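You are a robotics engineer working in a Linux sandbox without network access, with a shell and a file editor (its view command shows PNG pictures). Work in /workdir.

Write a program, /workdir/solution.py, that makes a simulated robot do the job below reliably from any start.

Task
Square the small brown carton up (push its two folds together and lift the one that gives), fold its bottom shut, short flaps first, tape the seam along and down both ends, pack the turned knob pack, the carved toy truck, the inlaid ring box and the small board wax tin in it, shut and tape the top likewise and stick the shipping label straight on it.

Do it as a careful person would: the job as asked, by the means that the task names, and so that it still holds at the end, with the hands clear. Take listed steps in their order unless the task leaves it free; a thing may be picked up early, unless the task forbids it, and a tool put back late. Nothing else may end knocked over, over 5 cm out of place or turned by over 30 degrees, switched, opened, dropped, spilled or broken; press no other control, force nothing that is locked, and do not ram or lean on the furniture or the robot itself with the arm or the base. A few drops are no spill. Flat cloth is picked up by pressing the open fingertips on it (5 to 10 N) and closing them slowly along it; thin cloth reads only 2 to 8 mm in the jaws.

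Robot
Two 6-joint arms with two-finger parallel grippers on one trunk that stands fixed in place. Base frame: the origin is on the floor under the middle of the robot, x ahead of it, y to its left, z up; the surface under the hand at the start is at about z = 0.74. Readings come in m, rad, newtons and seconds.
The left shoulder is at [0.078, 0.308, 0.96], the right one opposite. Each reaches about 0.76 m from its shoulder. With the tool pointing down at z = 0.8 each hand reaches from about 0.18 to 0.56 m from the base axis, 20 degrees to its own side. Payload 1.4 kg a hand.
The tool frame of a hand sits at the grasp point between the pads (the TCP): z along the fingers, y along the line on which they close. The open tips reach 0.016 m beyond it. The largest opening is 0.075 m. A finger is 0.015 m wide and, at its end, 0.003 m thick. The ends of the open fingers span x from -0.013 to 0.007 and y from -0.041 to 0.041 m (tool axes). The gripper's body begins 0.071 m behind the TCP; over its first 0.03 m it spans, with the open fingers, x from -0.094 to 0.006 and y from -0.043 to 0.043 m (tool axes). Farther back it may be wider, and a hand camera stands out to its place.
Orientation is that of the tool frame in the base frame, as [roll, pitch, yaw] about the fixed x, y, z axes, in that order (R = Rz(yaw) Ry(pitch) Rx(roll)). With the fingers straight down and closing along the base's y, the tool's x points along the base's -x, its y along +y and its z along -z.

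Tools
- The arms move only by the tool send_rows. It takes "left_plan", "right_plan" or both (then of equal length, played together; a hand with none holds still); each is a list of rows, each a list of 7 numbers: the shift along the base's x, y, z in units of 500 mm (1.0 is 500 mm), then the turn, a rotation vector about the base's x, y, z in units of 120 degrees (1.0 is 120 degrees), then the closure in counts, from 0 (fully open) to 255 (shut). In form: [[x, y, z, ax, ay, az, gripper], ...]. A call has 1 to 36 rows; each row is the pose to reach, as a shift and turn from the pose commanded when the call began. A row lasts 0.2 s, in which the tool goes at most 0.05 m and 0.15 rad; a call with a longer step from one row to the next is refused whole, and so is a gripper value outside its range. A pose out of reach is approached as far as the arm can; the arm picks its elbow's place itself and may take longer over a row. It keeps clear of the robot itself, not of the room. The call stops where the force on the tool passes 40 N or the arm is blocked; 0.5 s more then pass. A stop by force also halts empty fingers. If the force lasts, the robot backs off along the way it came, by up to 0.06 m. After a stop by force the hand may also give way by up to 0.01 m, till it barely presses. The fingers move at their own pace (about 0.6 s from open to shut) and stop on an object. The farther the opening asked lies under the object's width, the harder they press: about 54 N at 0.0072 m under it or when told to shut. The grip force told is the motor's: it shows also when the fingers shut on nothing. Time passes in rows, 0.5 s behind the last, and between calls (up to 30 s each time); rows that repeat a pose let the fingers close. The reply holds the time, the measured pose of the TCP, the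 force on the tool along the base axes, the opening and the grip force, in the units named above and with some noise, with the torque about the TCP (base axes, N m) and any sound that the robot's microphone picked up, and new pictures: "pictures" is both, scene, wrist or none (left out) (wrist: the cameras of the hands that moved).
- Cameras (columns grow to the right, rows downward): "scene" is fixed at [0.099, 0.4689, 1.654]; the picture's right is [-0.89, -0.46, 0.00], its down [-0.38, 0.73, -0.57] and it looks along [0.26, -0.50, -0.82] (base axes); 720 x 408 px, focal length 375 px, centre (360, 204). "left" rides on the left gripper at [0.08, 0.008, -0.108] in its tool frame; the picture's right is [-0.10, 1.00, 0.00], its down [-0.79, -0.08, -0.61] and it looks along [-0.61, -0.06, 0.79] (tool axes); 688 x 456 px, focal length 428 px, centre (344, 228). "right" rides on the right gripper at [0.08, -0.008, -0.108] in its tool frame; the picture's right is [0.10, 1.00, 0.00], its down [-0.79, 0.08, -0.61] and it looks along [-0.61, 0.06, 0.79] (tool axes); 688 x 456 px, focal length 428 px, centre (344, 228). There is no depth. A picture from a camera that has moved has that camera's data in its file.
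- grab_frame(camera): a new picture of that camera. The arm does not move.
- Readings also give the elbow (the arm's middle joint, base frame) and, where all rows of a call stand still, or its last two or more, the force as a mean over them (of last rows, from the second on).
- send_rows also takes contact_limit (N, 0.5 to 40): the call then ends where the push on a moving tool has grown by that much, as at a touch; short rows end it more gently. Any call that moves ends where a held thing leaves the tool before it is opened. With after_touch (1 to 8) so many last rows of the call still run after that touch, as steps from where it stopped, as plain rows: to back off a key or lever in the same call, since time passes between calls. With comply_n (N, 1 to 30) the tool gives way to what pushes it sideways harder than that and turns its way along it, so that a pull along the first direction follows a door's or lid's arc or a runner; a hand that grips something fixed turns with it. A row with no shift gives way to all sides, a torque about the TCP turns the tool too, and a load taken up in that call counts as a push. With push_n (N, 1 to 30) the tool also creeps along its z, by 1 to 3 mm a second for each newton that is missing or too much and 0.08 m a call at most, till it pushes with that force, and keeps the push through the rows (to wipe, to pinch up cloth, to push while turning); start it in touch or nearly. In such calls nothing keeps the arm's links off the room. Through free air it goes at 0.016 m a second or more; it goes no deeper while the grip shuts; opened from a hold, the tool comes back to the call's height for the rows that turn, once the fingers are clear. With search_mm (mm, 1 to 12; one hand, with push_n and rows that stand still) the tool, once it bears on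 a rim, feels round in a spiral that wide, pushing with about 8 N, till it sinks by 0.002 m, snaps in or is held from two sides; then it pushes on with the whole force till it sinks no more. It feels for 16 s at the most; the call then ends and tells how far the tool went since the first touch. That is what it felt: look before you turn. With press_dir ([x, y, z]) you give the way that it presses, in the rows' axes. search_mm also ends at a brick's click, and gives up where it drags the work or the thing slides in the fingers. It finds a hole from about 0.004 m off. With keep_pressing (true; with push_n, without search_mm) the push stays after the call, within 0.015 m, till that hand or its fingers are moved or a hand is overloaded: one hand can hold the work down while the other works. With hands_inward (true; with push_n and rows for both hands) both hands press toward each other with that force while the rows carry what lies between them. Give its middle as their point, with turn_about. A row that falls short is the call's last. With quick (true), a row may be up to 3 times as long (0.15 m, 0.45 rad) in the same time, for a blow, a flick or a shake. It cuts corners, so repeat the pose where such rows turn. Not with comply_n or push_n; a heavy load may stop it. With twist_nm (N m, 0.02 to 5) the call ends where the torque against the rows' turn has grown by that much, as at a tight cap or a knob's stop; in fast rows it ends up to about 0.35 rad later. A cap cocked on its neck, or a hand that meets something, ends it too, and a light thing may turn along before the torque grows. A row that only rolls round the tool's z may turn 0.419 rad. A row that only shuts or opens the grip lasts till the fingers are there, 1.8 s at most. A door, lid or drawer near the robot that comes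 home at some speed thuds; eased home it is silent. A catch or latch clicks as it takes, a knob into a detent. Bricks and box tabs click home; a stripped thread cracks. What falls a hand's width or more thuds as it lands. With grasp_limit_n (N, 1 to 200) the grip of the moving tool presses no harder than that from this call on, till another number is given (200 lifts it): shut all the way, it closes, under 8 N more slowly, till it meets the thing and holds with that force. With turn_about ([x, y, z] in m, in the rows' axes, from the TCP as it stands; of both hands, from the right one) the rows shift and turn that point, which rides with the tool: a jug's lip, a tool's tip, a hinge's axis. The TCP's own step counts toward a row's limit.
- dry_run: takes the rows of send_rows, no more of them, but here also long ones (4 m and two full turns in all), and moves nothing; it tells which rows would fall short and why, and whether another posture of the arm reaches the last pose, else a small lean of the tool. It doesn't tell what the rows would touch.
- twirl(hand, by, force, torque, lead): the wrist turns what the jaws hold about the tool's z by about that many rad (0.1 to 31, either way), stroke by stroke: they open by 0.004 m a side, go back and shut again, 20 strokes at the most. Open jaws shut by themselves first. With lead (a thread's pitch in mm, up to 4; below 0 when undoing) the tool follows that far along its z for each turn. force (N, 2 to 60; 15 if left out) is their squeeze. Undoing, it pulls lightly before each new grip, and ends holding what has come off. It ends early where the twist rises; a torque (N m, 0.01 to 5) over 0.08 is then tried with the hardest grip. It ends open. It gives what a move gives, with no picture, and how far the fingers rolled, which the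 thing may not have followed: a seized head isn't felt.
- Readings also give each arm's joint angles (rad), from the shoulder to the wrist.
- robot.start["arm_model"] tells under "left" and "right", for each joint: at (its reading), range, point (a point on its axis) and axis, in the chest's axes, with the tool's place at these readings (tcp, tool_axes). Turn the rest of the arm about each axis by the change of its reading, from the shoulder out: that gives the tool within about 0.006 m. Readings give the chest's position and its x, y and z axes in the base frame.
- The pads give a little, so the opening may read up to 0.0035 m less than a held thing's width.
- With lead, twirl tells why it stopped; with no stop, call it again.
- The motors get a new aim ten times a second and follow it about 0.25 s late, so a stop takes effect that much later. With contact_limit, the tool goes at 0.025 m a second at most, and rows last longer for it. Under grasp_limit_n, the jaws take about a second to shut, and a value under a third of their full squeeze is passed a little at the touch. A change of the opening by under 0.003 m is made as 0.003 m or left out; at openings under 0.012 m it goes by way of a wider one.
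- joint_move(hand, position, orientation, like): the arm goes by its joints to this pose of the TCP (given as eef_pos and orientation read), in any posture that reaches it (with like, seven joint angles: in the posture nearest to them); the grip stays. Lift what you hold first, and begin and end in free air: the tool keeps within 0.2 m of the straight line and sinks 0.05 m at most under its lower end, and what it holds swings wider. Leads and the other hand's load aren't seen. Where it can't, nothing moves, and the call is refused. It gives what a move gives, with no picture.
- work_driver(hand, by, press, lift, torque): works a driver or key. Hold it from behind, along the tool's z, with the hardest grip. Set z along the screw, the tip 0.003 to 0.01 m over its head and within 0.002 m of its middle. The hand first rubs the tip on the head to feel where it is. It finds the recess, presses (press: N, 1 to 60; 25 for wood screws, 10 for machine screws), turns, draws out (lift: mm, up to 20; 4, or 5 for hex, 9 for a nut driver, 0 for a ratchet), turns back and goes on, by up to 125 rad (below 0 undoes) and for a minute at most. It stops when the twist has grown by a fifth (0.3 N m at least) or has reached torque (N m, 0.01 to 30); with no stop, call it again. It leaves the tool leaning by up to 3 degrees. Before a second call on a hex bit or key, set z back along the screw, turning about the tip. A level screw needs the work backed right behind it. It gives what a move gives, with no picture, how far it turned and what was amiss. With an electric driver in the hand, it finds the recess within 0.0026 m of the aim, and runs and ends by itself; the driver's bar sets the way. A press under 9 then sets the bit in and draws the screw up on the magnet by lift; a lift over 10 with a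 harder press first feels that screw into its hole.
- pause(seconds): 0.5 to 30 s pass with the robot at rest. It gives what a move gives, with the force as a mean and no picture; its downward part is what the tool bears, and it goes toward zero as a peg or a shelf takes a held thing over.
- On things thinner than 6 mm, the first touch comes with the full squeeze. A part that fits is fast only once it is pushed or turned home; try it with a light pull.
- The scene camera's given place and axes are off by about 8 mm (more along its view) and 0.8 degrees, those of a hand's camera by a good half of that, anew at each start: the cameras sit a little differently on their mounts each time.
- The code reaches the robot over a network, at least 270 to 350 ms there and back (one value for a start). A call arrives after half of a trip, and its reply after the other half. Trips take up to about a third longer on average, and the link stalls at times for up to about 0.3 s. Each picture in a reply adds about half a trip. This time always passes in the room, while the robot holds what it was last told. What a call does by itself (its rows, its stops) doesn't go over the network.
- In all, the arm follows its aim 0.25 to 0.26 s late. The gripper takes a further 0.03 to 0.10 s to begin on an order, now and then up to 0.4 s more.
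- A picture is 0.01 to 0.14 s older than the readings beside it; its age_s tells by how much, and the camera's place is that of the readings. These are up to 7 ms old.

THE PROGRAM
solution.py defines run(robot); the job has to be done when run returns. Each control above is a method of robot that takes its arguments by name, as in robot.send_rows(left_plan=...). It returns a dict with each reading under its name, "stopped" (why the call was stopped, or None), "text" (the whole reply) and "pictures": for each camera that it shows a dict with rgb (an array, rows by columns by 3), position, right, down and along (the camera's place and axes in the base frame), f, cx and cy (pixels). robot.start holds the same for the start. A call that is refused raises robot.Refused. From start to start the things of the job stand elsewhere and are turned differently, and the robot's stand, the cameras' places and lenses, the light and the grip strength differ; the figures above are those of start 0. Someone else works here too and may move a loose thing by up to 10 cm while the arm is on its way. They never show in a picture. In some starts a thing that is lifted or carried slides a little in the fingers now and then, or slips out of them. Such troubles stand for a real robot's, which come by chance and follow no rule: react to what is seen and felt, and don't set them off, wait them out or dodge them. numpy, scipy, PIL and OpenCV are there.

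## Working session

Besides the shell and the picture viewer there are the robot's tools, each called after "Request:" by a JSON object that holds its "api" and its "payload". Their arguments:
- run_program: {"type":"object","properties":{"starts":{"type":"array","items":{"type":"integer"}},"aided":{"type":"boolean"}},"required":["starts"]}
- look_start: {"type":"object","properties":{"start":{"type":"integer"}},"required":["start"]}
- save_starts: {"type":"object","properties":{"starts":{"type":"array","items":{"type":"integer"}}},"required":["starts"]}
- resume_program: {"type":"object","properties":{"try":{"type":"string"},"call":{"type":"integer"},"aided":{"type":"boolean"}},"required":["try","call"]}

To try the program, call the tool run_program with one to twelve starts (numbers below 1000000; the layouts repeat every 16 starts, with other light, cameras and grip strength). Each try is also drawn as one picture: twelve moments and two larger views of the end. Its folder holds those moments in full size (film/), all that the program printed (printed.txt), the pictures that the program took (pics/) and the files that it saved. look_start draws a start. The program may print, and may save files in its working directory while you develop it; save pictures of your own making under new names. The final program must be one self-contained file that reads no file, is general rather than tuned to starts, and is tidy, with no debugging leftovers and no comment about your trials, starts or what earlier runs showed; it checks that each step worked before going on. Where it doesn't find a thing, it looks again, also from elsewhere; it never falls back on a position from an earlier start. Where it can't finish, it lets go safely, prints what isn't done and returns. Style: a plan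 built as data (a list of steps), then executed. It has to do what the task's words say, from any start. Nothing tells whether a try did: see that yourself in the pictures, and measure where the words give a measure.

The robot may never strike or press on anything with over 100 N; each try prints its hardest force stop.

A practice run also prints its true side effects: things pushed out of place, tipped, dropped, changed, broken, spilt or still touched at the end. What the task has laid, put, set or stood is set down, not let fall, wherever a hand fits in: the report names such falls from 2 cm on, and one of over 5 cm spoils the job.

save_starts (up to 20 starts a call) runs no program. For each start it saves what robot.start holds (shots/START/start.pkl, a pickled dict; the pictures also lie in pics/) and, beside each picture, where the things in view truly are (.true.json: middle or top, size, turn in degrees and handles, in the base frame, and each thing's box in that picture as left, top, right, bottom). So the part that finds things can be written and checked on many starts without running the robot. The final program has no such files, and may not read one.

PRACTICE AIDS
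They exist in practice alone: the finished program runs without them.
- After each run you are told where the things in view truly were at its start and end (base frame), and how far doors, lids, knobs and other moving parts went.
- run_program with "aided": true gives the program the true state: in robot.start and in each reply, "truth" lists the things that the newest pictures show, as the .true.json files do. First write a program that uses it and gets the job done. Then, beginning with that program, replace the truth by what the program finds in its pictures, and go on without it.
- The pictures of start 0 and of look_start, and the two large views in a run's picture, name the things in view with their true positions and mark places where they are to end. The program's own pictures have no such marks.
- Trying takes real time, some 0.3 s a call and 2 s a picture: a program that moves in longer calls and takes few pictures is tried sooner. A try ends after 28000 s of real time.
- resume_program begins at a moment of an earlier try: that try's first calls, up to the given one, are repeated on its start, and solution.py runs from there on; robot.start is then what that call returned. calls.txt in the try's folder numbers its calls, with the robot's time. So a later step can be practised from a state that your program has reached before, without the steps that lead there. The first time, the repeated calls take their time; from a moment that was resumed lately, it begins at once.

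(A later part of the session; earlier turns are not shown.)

```bash
cd /workdir; ls runs | tail -15; wc -l fin/*.py; cat tools/b.sh; cat tools/lg.py
```

```text
099_start36
099_start37
099_start41
100_start45
100_start47
100_start49
100_start50
100_start51
100_start52
100_start53
100_start54
100_start55
100_start56
100_start57
100_start59
   206 fin/a_kin.py
   241 fin/b_bot.py
    84 fin/c_things.py
   266 fin/d_see.py
   169 fin/e_find.py
   378 fin/f_holds.py
   187 fin/g_job.py
   192 fin/h_carry.py
   165 fin/i_carton.py
   134 fin/j_seal.py
    95 fin/k_pack.py
    91 fin/l_label.py
    63 fin/z_plan.py
  2271 total
#!/bin/bash
# b.sh FIRST LAST TRACE [resume run] [extra file]
cd /workdir; cat fin/*.py src/devtail.py $5 > solution.py; echo "FIRST, LAST, TRACE, RESUME = $1, $2, [$3], '$4'" >> solution.py; python3 -m py_compile solution.py
import sys,re
# lg.py RUN FROMSTEP TOSTEP: log with repeats collapsed
run,a,b=sys.argv[1],int(sys.argv[2]),int(sys.argv[3]);k=0
for l in open(f'/workdir/runs/{run}/log.txt'):
    l=l.rstrip('\n');m=re.match(r'(\d+) [a-z]',l)
    if a<=k<=b and 'heard: rip' not in l:
        if ';' in l:
            p=[x.strip() for x in l.split(';')];o=[]
            for x in p:
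                if o and o[-1][0].split(']')[0]==x.split(']')[0]: o[-1][1]+=1
                else: o.append([x,1])
            l='; '.join(x+(f' x{n}' if n>1 else '') for x,n in o)
        print(l[:int(sys.argv[4]) if len(sys.argv)>4 else 1500])
    if m: k=int(m.group(1))+1
```

```bash
cd /workdir; grep -n -E "TROUBLE|NOTE" runs/100_start*/log.txt | cut -c1-220
```

```text
runs/100_start45/log.txt:55:  [-6 -6] [0.6 0.2] [-0 3];  [12 13] [1.3 1.1] [2 4] 15 11;  [24 25] [1.3 1.0] [3 5] 27 23;  [39 32] [1.2 1.2] [2 5] 40 31;  [57 53] [1.2 0.7] [-2 -5] 56 53;  #157 NOTE None ['left hand out of
runs/100_start45/log.txt:315:  #605 NOTE None ['right hand out of reach, approached as far as the arm can: row 27 (row 27: the arm would meet the other arm; short by 0.']
runs/100_start45/log.txt:317:  #607 NOTE None ['right hand out of reach, approached as far as the arm can: row 1 (row 1: the arm would meet the other arm; short by 0.02']
runs/100_start45/log.txt:319:  #609 NOTE None ['right hand out of reach, approached as far as the arm can: row 1 (row 1: the arm would meet the other arm; short by 0.01']
runs/100_start47/log.txt:82:  [-6 -7] [0.2 0.1] [1 1];  [12 13] [1.3 0.9] [1 4] 14 14;  [26 29] [1.2 0.8] [2 4] 28 28;  [44 43] [0.9 0.7] [0 0] 44 42;  [59 58] [0.8 0.6] [-4 -2] 58 57;  [74 79] [0.4 0.4] [-6 -5] 72 76;  
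runs/100_start47/log.txt:290:  [-6 -5] [-0.2 -0.1] [0 3];  [11 14] [1.6 0.9] [0 5] 14 14;  [27 33] [1.2 0.6] [1 2] 29 30;  [46 54] [0.7 0.4] [-1 -5] 46 51;  [61 74] [0.7 0.7] [-3 -9] 59 69;  [75 91] [0.5 0.9] [-5 -8] 72 
runs/100_start47/log.txt:336:  TROUBLE #621 tape: the tape does not lie as it should
runs/100_start49/log.txt:92:  TROUBLE #245 fold_long: a long flap does not stay folded
runs/100_start49/log.txt:376:  #707 NOTE None ['right hand out of reach, approached as far as the arm can: row 9 (row 9: the arm would meet the other arm; short by 0.00']
runs/100_start51/log.txt:64:  #141 NOTE stopped in row 13 (left hand): the force on the tool passed its limit at 40 N (the reading []
runs/100_start51/log.txt:71:  TROUBLE #173 square: the carton is not to be seen as it should be
runs/100_start51/log.txt:158:  #369 NOTE None ['right hand out of reach, approached as far as the arm can: row 21 (row 21: the arm would meet the other arm; short by 0.']
runs/100_start51/log.txt:160:  #371 NOTE None ['right hand out of reach, approached as far as the arm can: row 1 (row 1: the arm would meet the other arm; short by 0.02']
runs/100_start51/log.txt:162:  #373 NOTE None ['right hand out of reach, approached as far as the arm can: row 1 (row 1: the arm would meet the other arm; short by 0.02']
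runs/100_start51/log.txt:195:  TROUBLE #438 square: the carton does not open
runs/100_start51/log.txt:287:  TROUBLE #696 square: the left hand finds no free way
runs/100_start51/log.txt:316:  #786 NOTE None ['right hand out of reach, approached as far as the arm can: row 20 (row 20: the arm would meet the other arm; short by 0.']
runs/100_start51/log.txt:318:  #788 NOTE None ['right hand out of reach, approached as far as the arm can: row 1 (row 1: the arm would meet the other arm; short by 0.00']
runs/100_start51/log.txt:320:  #790 NOTE None ['right hand out of reach, approached as far as the arm can: row 1 (row 1: the arm would meet the other arm; short by 0.00']
runs/100_start51/log.txt:325:  #793 NOTE None ['left hand out of reach, approached as far as the arm can: row 1 (row 1: the arm would meet the other arm; short by 0.027']
runs/100_start51/log.txt:353:  #848 NOTE None ['right hand out of reach, approached as far as the arm can: row 17 (row 17: the arm would meet the other arm; short by 0.']
runs/100_start51/log.txt:355:  #850 NOTE None ['right hand out of reach, approached as far as the arm can: row 1 (row 1: the arm would meet the other arm; short by 0.00']
runs/100_start51/log.txt:357:  #852 NOTE None ['right hand out of reach, approached as far as the arm can: row 1 (row 1: the arm would meet the other arm; short by 0.00']
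runs/100_start51/log.txt:362:  #855 NOTE None ['left hand out of reach, approached as far as the arm can: row 1 (row 1: the arm would meet the other arm; short by 0.021']
runs/100_start51/log.txt:364:  #857 NOTE None ['left hand out of reach, approached as far as the arm can: row 1 (row 1: the arm would meet the other arm; short by 0.028']
runs/100_start51/log.txt:366:  #859 NOTE None ['left hand out of reach, approached as far as the arm can: row 1 (row 1: the arm would meet the other arm; short by 0.01 ']
runs/100_start51/log.txt:368:  TROUBLE #860 square: the left hand was stopped on its way
runs/100_start51/log.txt:370:  #862 NOTE None ['left hand out of reach, approached as far as the arm can: row 1 (row 1: the arm would meet the other arm; short by 0.015']
runs/100_start51/log.txt:375:  TROUBLE #899 see_carton: the carton is not to be seen as it should be
runs/100_start51/log.txt:402:  #953 NOTE None ['right hand out of reach, approached as far as the arm can: row 26 (row 26: the arm would meet the other arm; short by 0.']
runs/100_start51/log.txt:404:  #955 NOTE None ['right hand out of reach, approached as far as the arm can: row 1 (row 1: the arm would meet the other arm; short by 0.00']
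runs/100_start51/log.txt:406:  #957 NOTE None ['right hand out of reach, approached as far as the arm can: row 1 (row 1: the arm would meet the other arm; short by 0.00']
runs/100_start51/log.txt:458:  #1045 NOTE stopped in row 18 (left hand): the force on the tool passed its limit at 40 N (the reading []
runs/100_start51/log.txt:487:  #1106 NOTE stopped in row 12 (left hand): the force on the tool passed its limit at 40 N (the reading []
runs/100_start51/log.txt:516:  #1165 NOTE stopped in row 14 (left hand): the force on the tool passed its limit at 40 N (the reading []
runs/100_start51/log.txt:521:  TROUBLE #1173 square: the carton does not open
runs/100_start51/log.txt:526:  TROUBLE #1209 see_carton: the carton is not to be seen as it should be
runs/100_start53/log.txt:172:  #320 NOTE stopped in row 4 (right hand): the held thing left the tool; the commanded pose is now the []
runs/100_start54/log.txt:133:  #289 NOTE None ['left hand out of reach, approached as far as the arm can: row 9 (row 9: the arm would meet the other arm; short by 0.01 ']
runs/100_start54/log.txt:214:  TROUBLE #430 pack: the toy truck is not to be seen
runs/100_start54/log.txt:217:  TROUBLE #456 pack: the toy truck is not to be seen
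runs/100_start54/log.txt:220:  TROUBLE #481 pack: the toy truck is not to be seen
runs/100_start54/log.txt:223:  TROUBLE #506 pack: the toy truck is not to be seen
runs/100_start54/log.txt:226:  TROUBLE #533 pack: the toy truck is not to be seen
runs/100_start55/log.txt:433:  TROUBLE #768 label: the label cannot be taken
runs/100_start55/log.txt:464:  TROUBLE #819 label: the label cannot be taken
runs/100_start56/log.txt:99:  TROUBLE #185 square: the left hand finds no free way
runs/100_start56/log.txt:101:  TROUBLE #186 let_go: the left hand finds no free way
runs/100_start56/log.txt:158:  [-2 -5] [3.3 0.0] [-9 5];  [12 16] [2.5 0.6] [-8 4] 15 11;  [32 29] [1.9 0.7] [-8 4] 34 22;  [52 40] [1.9 0.7] [-10 1] 52 36;  [73 58] [1.6 0.5] [-3 -3] 74 48;  [107 79] [1.4 0.5] [13 3] 96
runs/100_start56/log.txt:162:  TROUBLE #331 fold_short: a short flap does not stay folded
runs/100_start56/log.txt:173:  TROUBLE #473 fold_long: a long flap does not stay folded
runs/100_start56/log.txt:243:  #596 NOTE None ['left hand out of reach, approached as far as the arm can: row 19 (row 19: the arm would meet the other arm; short by 0.0']
runs/100_start56/log.txt:245:  #598 NOTE None ['left hand out of reach, approached as far as the arm can: row 1 (row 1: the arm would meet the other arm; short by 0.005']
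runs/100_start56/log.txt:247:  #600 NOTE None ['left hand out of reach, approached as far as the arm can: row 1 (row 1: the arm would meet the other arm; short by 0.011']
runs/100_start59/log.txt:360:  TROUBLE #680 label: the label cannot be taken
```

```bash
cd /workdir; sed -n 1,75p runs/100_start51/log.txt | cut -c1-330
```

```text
  see #39 [302 -243 -66] 0.89 n18 err[2 -1 -0]-0
0 look the table over #45 cpu11 real130 m268 
  layout [419 -272 -88] [383 -185 -54] [373 -191 -84] [376 -193 -94] [15.8 0.9]
1 choose where to work #45 cpu41 real342 m277 
  Dragging 0.00 0.00 0 -89 13 33 1 140 -20 8 0 | 6.5
  ring #45 1.9 r10[393 3 67][369 80 67]
#49 r[-194 181 76] F[0 1 -1] lW=2 c[302 -241 742]-66/0
#50 r[-191 179 54] F[0 0 -0] 
#51 r[-189 180 56] F[0 0 0] 
#52 r[-186 185 30] F[0 0 -1] 
#53 r[-185 184 28] F[0 -0 0] g52 
#54 r[-185 187 82] F[-0 0 0] g52 
#56 r[-271 192 46] F[0 0 -1] g52 
#57 r[-269 191 24] F[0 0 -0] g52 
#58 r[-269 189 28] F[0 0 -1] g52 
#59 r[-269 189 29] F[0 0 -0] 
#60 r[-272 185 89] F[-0 0 1] 
  toy  #61 0.3 l0[282 -19 -148][269 40 -238]
#64 l[-213 68 76] F[-0 -0 -0] g59 
#65 l[-216 68 59] F[0 0 0] g59 
#66 l[-212 68 59] F[-0 0 1] g59 
#67 l[-213 66 31] F[-0 0 1] g59 
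#68 l[-215 65 29] F[-0 0 1] g30 
#69 l[-215 66 84] F[0 0 0] g30 
#71 l[-273 84 45] F[-0 -0 -1] g30 
#72 l[-271 83 27] F[-0 -0 -1] g30 
#73 l[-273 82 30] F[0 -0 0] g30 
#74 l[-274 82 30] F[0 0 0] g60 
#75 l[-272 82 93] F[0 0 0] g60 
  gun #76 0.1 r0[353 -571 -20][309 -680 -20]
#79 r[275 -153 70] F[-0 0 0] g55 
#80 r[278 -149 54] F[0 0 -0] g55 
#81 r[275 -151 26] F[-0 -0 -0] g55 
#82 r[274 -150 25] F[0 -0 -0] g22 
#83 r[275 -149 79] F[0 -0 -0] g22 
#85 r[364 -238 41] F[-0 0 -0] g22 
#86 r[364 -233 21] F[-0 -0 -1] g22 
#87 r[366 -235 19] F[0 0 -1] g22 
#88 r[366 -238 26] F[0 0 -1] g22 
#89 r[364 -238 25] F[0 0 -0] g55 
#90 r[362 -236 87] F[0 0 1] g55 
  Dragging 0.00 0.00 0 -89 13 33 1 140 -20 8 0 | 6.5
#94 r[140 -20 41] F[0 0 -0] 
#95 l[-88 14 43] F[-0 -0 -0] 
#96 l[-96 13 7] F[2 0 -9] r[136 -24 9] F[1 1 -9] 
#97 l[1 151 5] F[2 2 -7] r[196 15 8] F[2 3 -9] lW=2 c[418 -279 742]-90/0
  ['[-2 -4]', '[6 1]']
#98 l[1 151 5] F[2 1 -7] r[196 15 8] F[3 4 -9] lW=2 c[419 -279 742]-90/0
  ['[-2 -4]', '[5 1]']
#99 l[1 151 5] F[3 1 -7] r[197 16 8] F[3 4 -9] 
  ['[-2 -3]', '[4 1]']
#100 l[1 150 6] F[-0 0 -5] r[196 15 9] F[0 0 -5] 
#101 l[1 149 43] F[-0 -0 1] r[198 20 52] F[0 0 -1] lW=2 c[418 -277 742]-90/0
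  see #110 [419 -281 -91] 1.00 n5 err[4 1 -0]-1
  Squaring -38 28 29 175 29 | 1.1
#113 l[-37 -141 23] F[0 0 -1] r[281 -44 27] F[-0 -0 -0] 
#114 r[279 -45 27] F[-0 0 -1] 
  ledge -123 [0.8 1.2 1.2 1.4 1.0 1.1 3.5 4.0 8.9]
#137 l[-40 -127 0] F[-0 2 -12] 
    3.5 0.4
#138 r[273 -46 -2] F[0 0 -1] 
#139 r[257 -45 -1] F[-2 -0 1] 
#140 r[240 -40 64] F[-3 -1 3] lW=28 c[419 -276 742]-89/0
  #141 NOTE stopped in row 13 (left hand): the force on the tool passed its limit at 40 N (the reading []
#141 r[191 -15 118] F[0 0 0] lW=12 c[428 -189 742]-91/0
#143 r[184 -46 121] F[0 1 -0] 
#144 l[-45 -145 9] F[0 0 2] 
  see #149 [440 -193 -90] 0.49 n3 err[4 12 -0]1
  see #160 [437 -196 -88] 0.31 n8 err[7 8 -0]3
  see #171 [437 -198 -88] 0.27 n13 err[10 9 -0]3
  TROUBLE #173 square: the carton is not to be seen as it should be
#174 l[-681 -171 289] F[0 0 2] r[165 -155 293] F[-0 -1 1] 
  see #185 [429 -195 -91] 0.94 n5 err[6 2 -0]-0
  Dragging -0.01 -0.00 9 -85 -53 28 -8 140 -20 8 0 | 0.2
  Dragging -0.01 -0.00 9 -85 -53 28 -8 140 -20 8 0 | 0.2
```

```bash
cd /workdir; cat fin/i_carton.py fin/z_plan.py
```

```text
# ---------------------------------------------------------------- squaring the carton

CREASE_SETS = 7         # seconds for which a crease is held, so that it springs back less


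def fixtures(job): return job.room('carton', 'gun', *GOODS)


def arrange(job):
    """Chooses where on the table each piece of work is done."""
    plans = []
    def best(): return min(plans, key=lambda plan: plan.left_over)

    for start in ((), (0.41, -0.26, -100, 0.38, -0.2, -35), (0.42, -0.2, -125, 0.39, -0.14, -42), (0.38, -0.2, -80, 0.35, -0.17, -45)):
        plans.append(Arrangement.suited(fixtures(job), start, known={}))
        if plans[-1].left_over < 1.9: break
    if best().left_over > 1.2: plans.append(Arrangement.suited(fixtures(job), best().choices, known={}))
    job.layout = best()
    job.layout.known.clear()
    job.log_layout(plans)


def fit_to_square(job):
    return job.hold(Squaring).left_over < 1.2 and job.hold(Raising, carton=job.carton.but(skew=90), goal=job.layout.standing).left_over < 1.2


def make_room(job, *holds):
    """Moves away what stands in the way of these holds and of the layout's work that is still to come."""
    clear_away(job, Sweep(*job.layout.to_come(job.carton), *holds).points, ('gun', *GOODS))


def slide(job, kind, goal, will_do):
    """Slides the carton under both fingertips until it is at goal, or near it where will_do says that it will do.

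    Each stroke aims past the goal by as much as the last one fell short.
    """
    lost = kind.LOST
    for stroke in range(9):
        off = job.carton.spot - goal
        far = max(norm(off[:2]) / 0.01, abs(off[2]) / 3)
        if far < 1 + stroke // 4 or (far < 3.3 and will_do(job)): return
        aim = goal - np.sign(off) * np.minimum(lost, 3 * abs(off))
        make_room(job, job.hold(kind, fixtures(job), goal=aim))
        hold = job.hold(kind, goal=aim)
        job.gather({hand: hold.press(hand, 0, 30) for hand in HANDS})
        job.play({hand: [hold.press(hand, 0, 8), hold.press(hand, 0, 0, 1)] for hand in HANDS}, step=5, hold=2)
        shares, ways = np.linspace(0, hold.part, 9), {hand: [] for hand in HANDS}
        for hand, (last, share) in itertools.product(HANDS, zip(shares, shares[1:])):
            step = hold.press(hand, share).p - hold.press(hand, last).p
            ways[hand].append(hold.press(hand, share, 0, 1, hold.PULL * step / (norm(step) + 0.0002)))
        job.play(ways, step=8, hold=2)
        for _ in range(3):
            misses = {hand: (hold.press(hand, hold.part).p - arm.pose()[0]) * V(1, 1, 0) for hand, arm in job.arms.items()}
            job.log_text(str([fmt(m[:2] * 1000) for m in misses.values()]))
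            if max(map(norm, misses.values())) < 0.005: break
            ways = {hand: [hold.press(hand, hold.part, 0, 0, ways[hand][-1].F + 130 * miss)] for hand, miss in misses.items()}
            job.play(ways, hold=2)
        job.play({hand: hold.press(hand, hold.part, 0, 0.7).but(p=arm.pose()[0]) for hand, arm in job.arms.items()})
        job.withdraw({hand: hold.press(hand, hold.part, 40) for hand in HANDS})
        job.carton = job.carton.but(spot=hold.spot(hold.part))
        job.see_carton()
        lost = np.clip((job.carton.spot - hold.spot(hold.part)) * np.sign(off), 0, V(0.012, 0.012, 14))
    raise Trouble('the carton does not slide into place')


def pin_lower_layer(job, hold):
    """Feels with the left fingertip for the narrow ledge by which the lower layer juts out, and presses on it."""
    def height(y):
        trace, job.trace = job.trace, False
        job.move({'left': [job.left.goal().back(0, 14), hold.pin(y - 5, 22)]}, step=12)
        job.move({'left': [hold.pin(y - 2, 13), hold.pin(y, 7), *(hold.pin(y, 7, push) for push in (1.3, 2.7, 4))]}, step=4, hold=1)
        job.trace = trace
        return (job.left.pose()[0][2] - TABLE) * 1000

    def on_ledge(z): return 1.3 < z - np.median(heights[:3]) < 4.8

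    y, heights = -137, [height(-139), height(-137)]
    while y < -108 and heights[-1] < np.median(heights[:3]) + 4.8 and not all(map(on_ledge, heights[-3:])):
        y += 2; heights.append(height(y))
    job.log_text(f'ledge {y} {fmt(heights, 1)}')
    for back in (0, 2, 3.5, 1, 5):
        if on_ledge(height(y - back) if back else heights[-1]):
            job.move({'left': [hold.pin(y - back, 6, push) for push in (7, 10, 13)]}, hold=1)
            job.log_text(f'  {back} {(job.left.pose()[0][2] - TABLE) * 1000:.1f}')
            return True
    return False


def push_over(job, hold):
    """Lifts the far fold with the right fingertip and pushes it over, as far as it takes to spring back upright."""
    job.move({'right': [hold.fold(0, 0, 18).back(0, 5), hold.fold(0, 0, 15).but(F=-1.5 * UP)]}, step=4, hold=1)
    floor = UP * (job.right.pose()[0][2] - TABLE - 0.001)
    def arc(angles, push): return {'right': [way.but(p=way.p + floor) for way in (hold.fold(angle, push) for angle in angles)]}

    job.move(arc([0], 2), step=4, hold=1)
    job.move(arc((3, 6, 12, 20, 30), 3), step=8)
    job.move(arc((45, 60, 75, 90, 105, 120, hold.OVER), 3), step=12)
    job.call('pause', seconds=CREASE_SETS)
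    job.move(arc((120, 105, 90, 75, 60), 0), step=12)


def square(job):
    """Pins the lower layer, lifts the far fold and pushes it past upright, so that the carton springs back to square."""
    for _ in range(4):
        if job.carton.skew > 75: return
        if job.carton.skew < 40: slide(job, Dragging, job.layout.flat, fit_to_square)
        make_room(job)
        hold = job.hold(Squaring)
        job.gather({'left': hold.unpinned(), 'right': hold.fold(0, 0, 22).back(0, 25)})
        if pin_lower_layer(job, hold):
            job.expect(*(job.carton.but(skew=skew) for skew in (90, 18, 40, 65)))
            push_over(job, hold)
        job.withdraw({'left': hold.unpinned()})
        job.see_carton()
    raise Trouble('the carton does not open')


def carry_by_flap(job, hold):
    """Pinches a long flap, and takes the carton by it to where it is to stand."""
    job.rest('right')
    job.gather({'left': hold.pinch(0, 44).back(60)})
    job.move({'left': hold.pinch(0, 44)}, step=15, hold=1)
    job.move({'left': hold.pinch(0, 0)}, hold=3)
    if not 1.2 < job.left.gap < 6: raise Trouble('the flap is not between the fingers')
    job.expect(job.carton.but(spot=hold.goal, lying=False))
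    job.move({'left': [hold.pinch(angle) for angle in range(10, 91, 10)]}, step=12, turn=0.08, hold=1)
    job.move({'left': hold.pinch(90, 40)}, hold=2)
    job.withdraw({'left': hold.pinch(90, 40).back(55)})
    job.see_carton()


def stand_up(job):
    """Stands the lying carton on its far end."""
    if job.carton.lying:
        make_room(job)
        carry_by_flap(job, job.hold(Raising, goal=job.layout.standing))
    if job.carton.lying: raise Trouble('the carton does not stand')


def bring_back(job):
    """Takes the open carton back to its place where it has strayed from it."""
    off = job.carton.spot - job.layout.standing
    if (norm(off[:2]) > 0.032 or abs(off[2]) > 11) and job.carton.upper[2] < 25:
        hold = job.hold(Shifting, goal=job.layout.standing)
        if hold.left_over < 6: carry_by_flap(job, hold)


def lay_down(job):
    """Lays the carton that stands on its open end on its side."""
    if job.carton.lying: return
    slide(job, Turning, job.layout.tipping, lambda job: job.hold(Tipping, goal=job.layout.laid).left_over < 1.5)
    hold = job.hold(Tipping, goal=job.layout.laid)
    def both(*step): return {hand: hold.squeeze(hand, *step) for hand in HANDS}

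    job.gather(both(0, 0, 30))
    job.play(both(0, 0, 12), step=10)
    job.play(both(0, 2), step=6, hold=1)
    job.play(both(0, 7), hold=2)
    job.expect(hold.laid())
    job.play({hand: [hold.squeeze(hand, angle, 7) for angle in range(15, 91, 15)] for hand in HANDS}, step=12, turn=0.08, hold=1)
    job.play({hand: [hold.squeeze(hand, 90), hold.squeeze(hand, 90, 0, 20)] for hand in HANDS}, step=10, hold=1)
    job.withdraw({hand: hold.squeeze(hand, 90, 0, 25).back(20, 40) for hand in HANDS})
    job.see_carton()
    if not job.carton.lying: raise Trouble('the carton does not tip over')

# ---------------------------------------------------------------- the plan

def sealing(end):
    return [(f'fold the short {end} flaps', fold_short),
            (f'fold the long {end} flaps', fold_long),
            (f'tape the {end}', tape)]


PLAN = [('look the table over', survey),
        ('choose where to work', arrange),
        ('square the carton up', square),
        ('stand it bottom up', stand_up),
        *sealing('bottom'),
        ('lay it on its side', lay_down),
        ('stand it on its bottom', stand_up),
        *[(f'pack the {name}', pack, name) for name in GOODS],
        *sealing('top'),
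        ('make way to the label', make_way_to_label),
        ('stick the label on', label),
        ('press the label down', press_label),
        ('put the tape gun back', return_gun),
        ('take the hands clear', Job.rest)]
TRIES = 5


def let_go(job):
    """Draws both hands back from the work, and sets down what they hold."""
    for hand, arm in job.arms.items():
        arm.reset()
        if 1 < arm.gap < 10: job.move({hand: Way(gap=30)}, hold=2)
    job.withdraw({hand: arm.goal().back(0 if arm.holds() else 25, 45) for hand, arm in job.arms.items()}, step=10)
    for hand, arm in job.arms.items():
        if arm.holds(): set_down(job, hand)
    if job.layout: job.rest()


def succeeds(job, step, *args):
    try:
        step(job, *args)
    except (Trouble, job.robot.Refused) as trouble:
        job.trouble = str(trouble)
        job.log_text(f'TROUBLE #{job.n} {step.__name__}: {trouble}')
        return False
    return True


def work(job, step, *args):
    """Does a step of the plan. After trouble it lets go, looks at the carton afresh and tries again."""
    for _ in range(TRIES):
        if not job.doubts and succeeds(job, step, *args): return True
        succeeds(job, let_go)
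        if job.layout: succeeds(job, Job.see_carton)
    return False


def run(robot):
    job = Job(robot)
    for k, (what, *step) in enumerate(PLAN):
        if not work(job, *step):
            print(f'Could not {what}: {job.trouble}. Not done:', '; '.join(later for later, *_ in PLAN[k:]))
            return
    print('The carton is packed, taped and labelled.')
```

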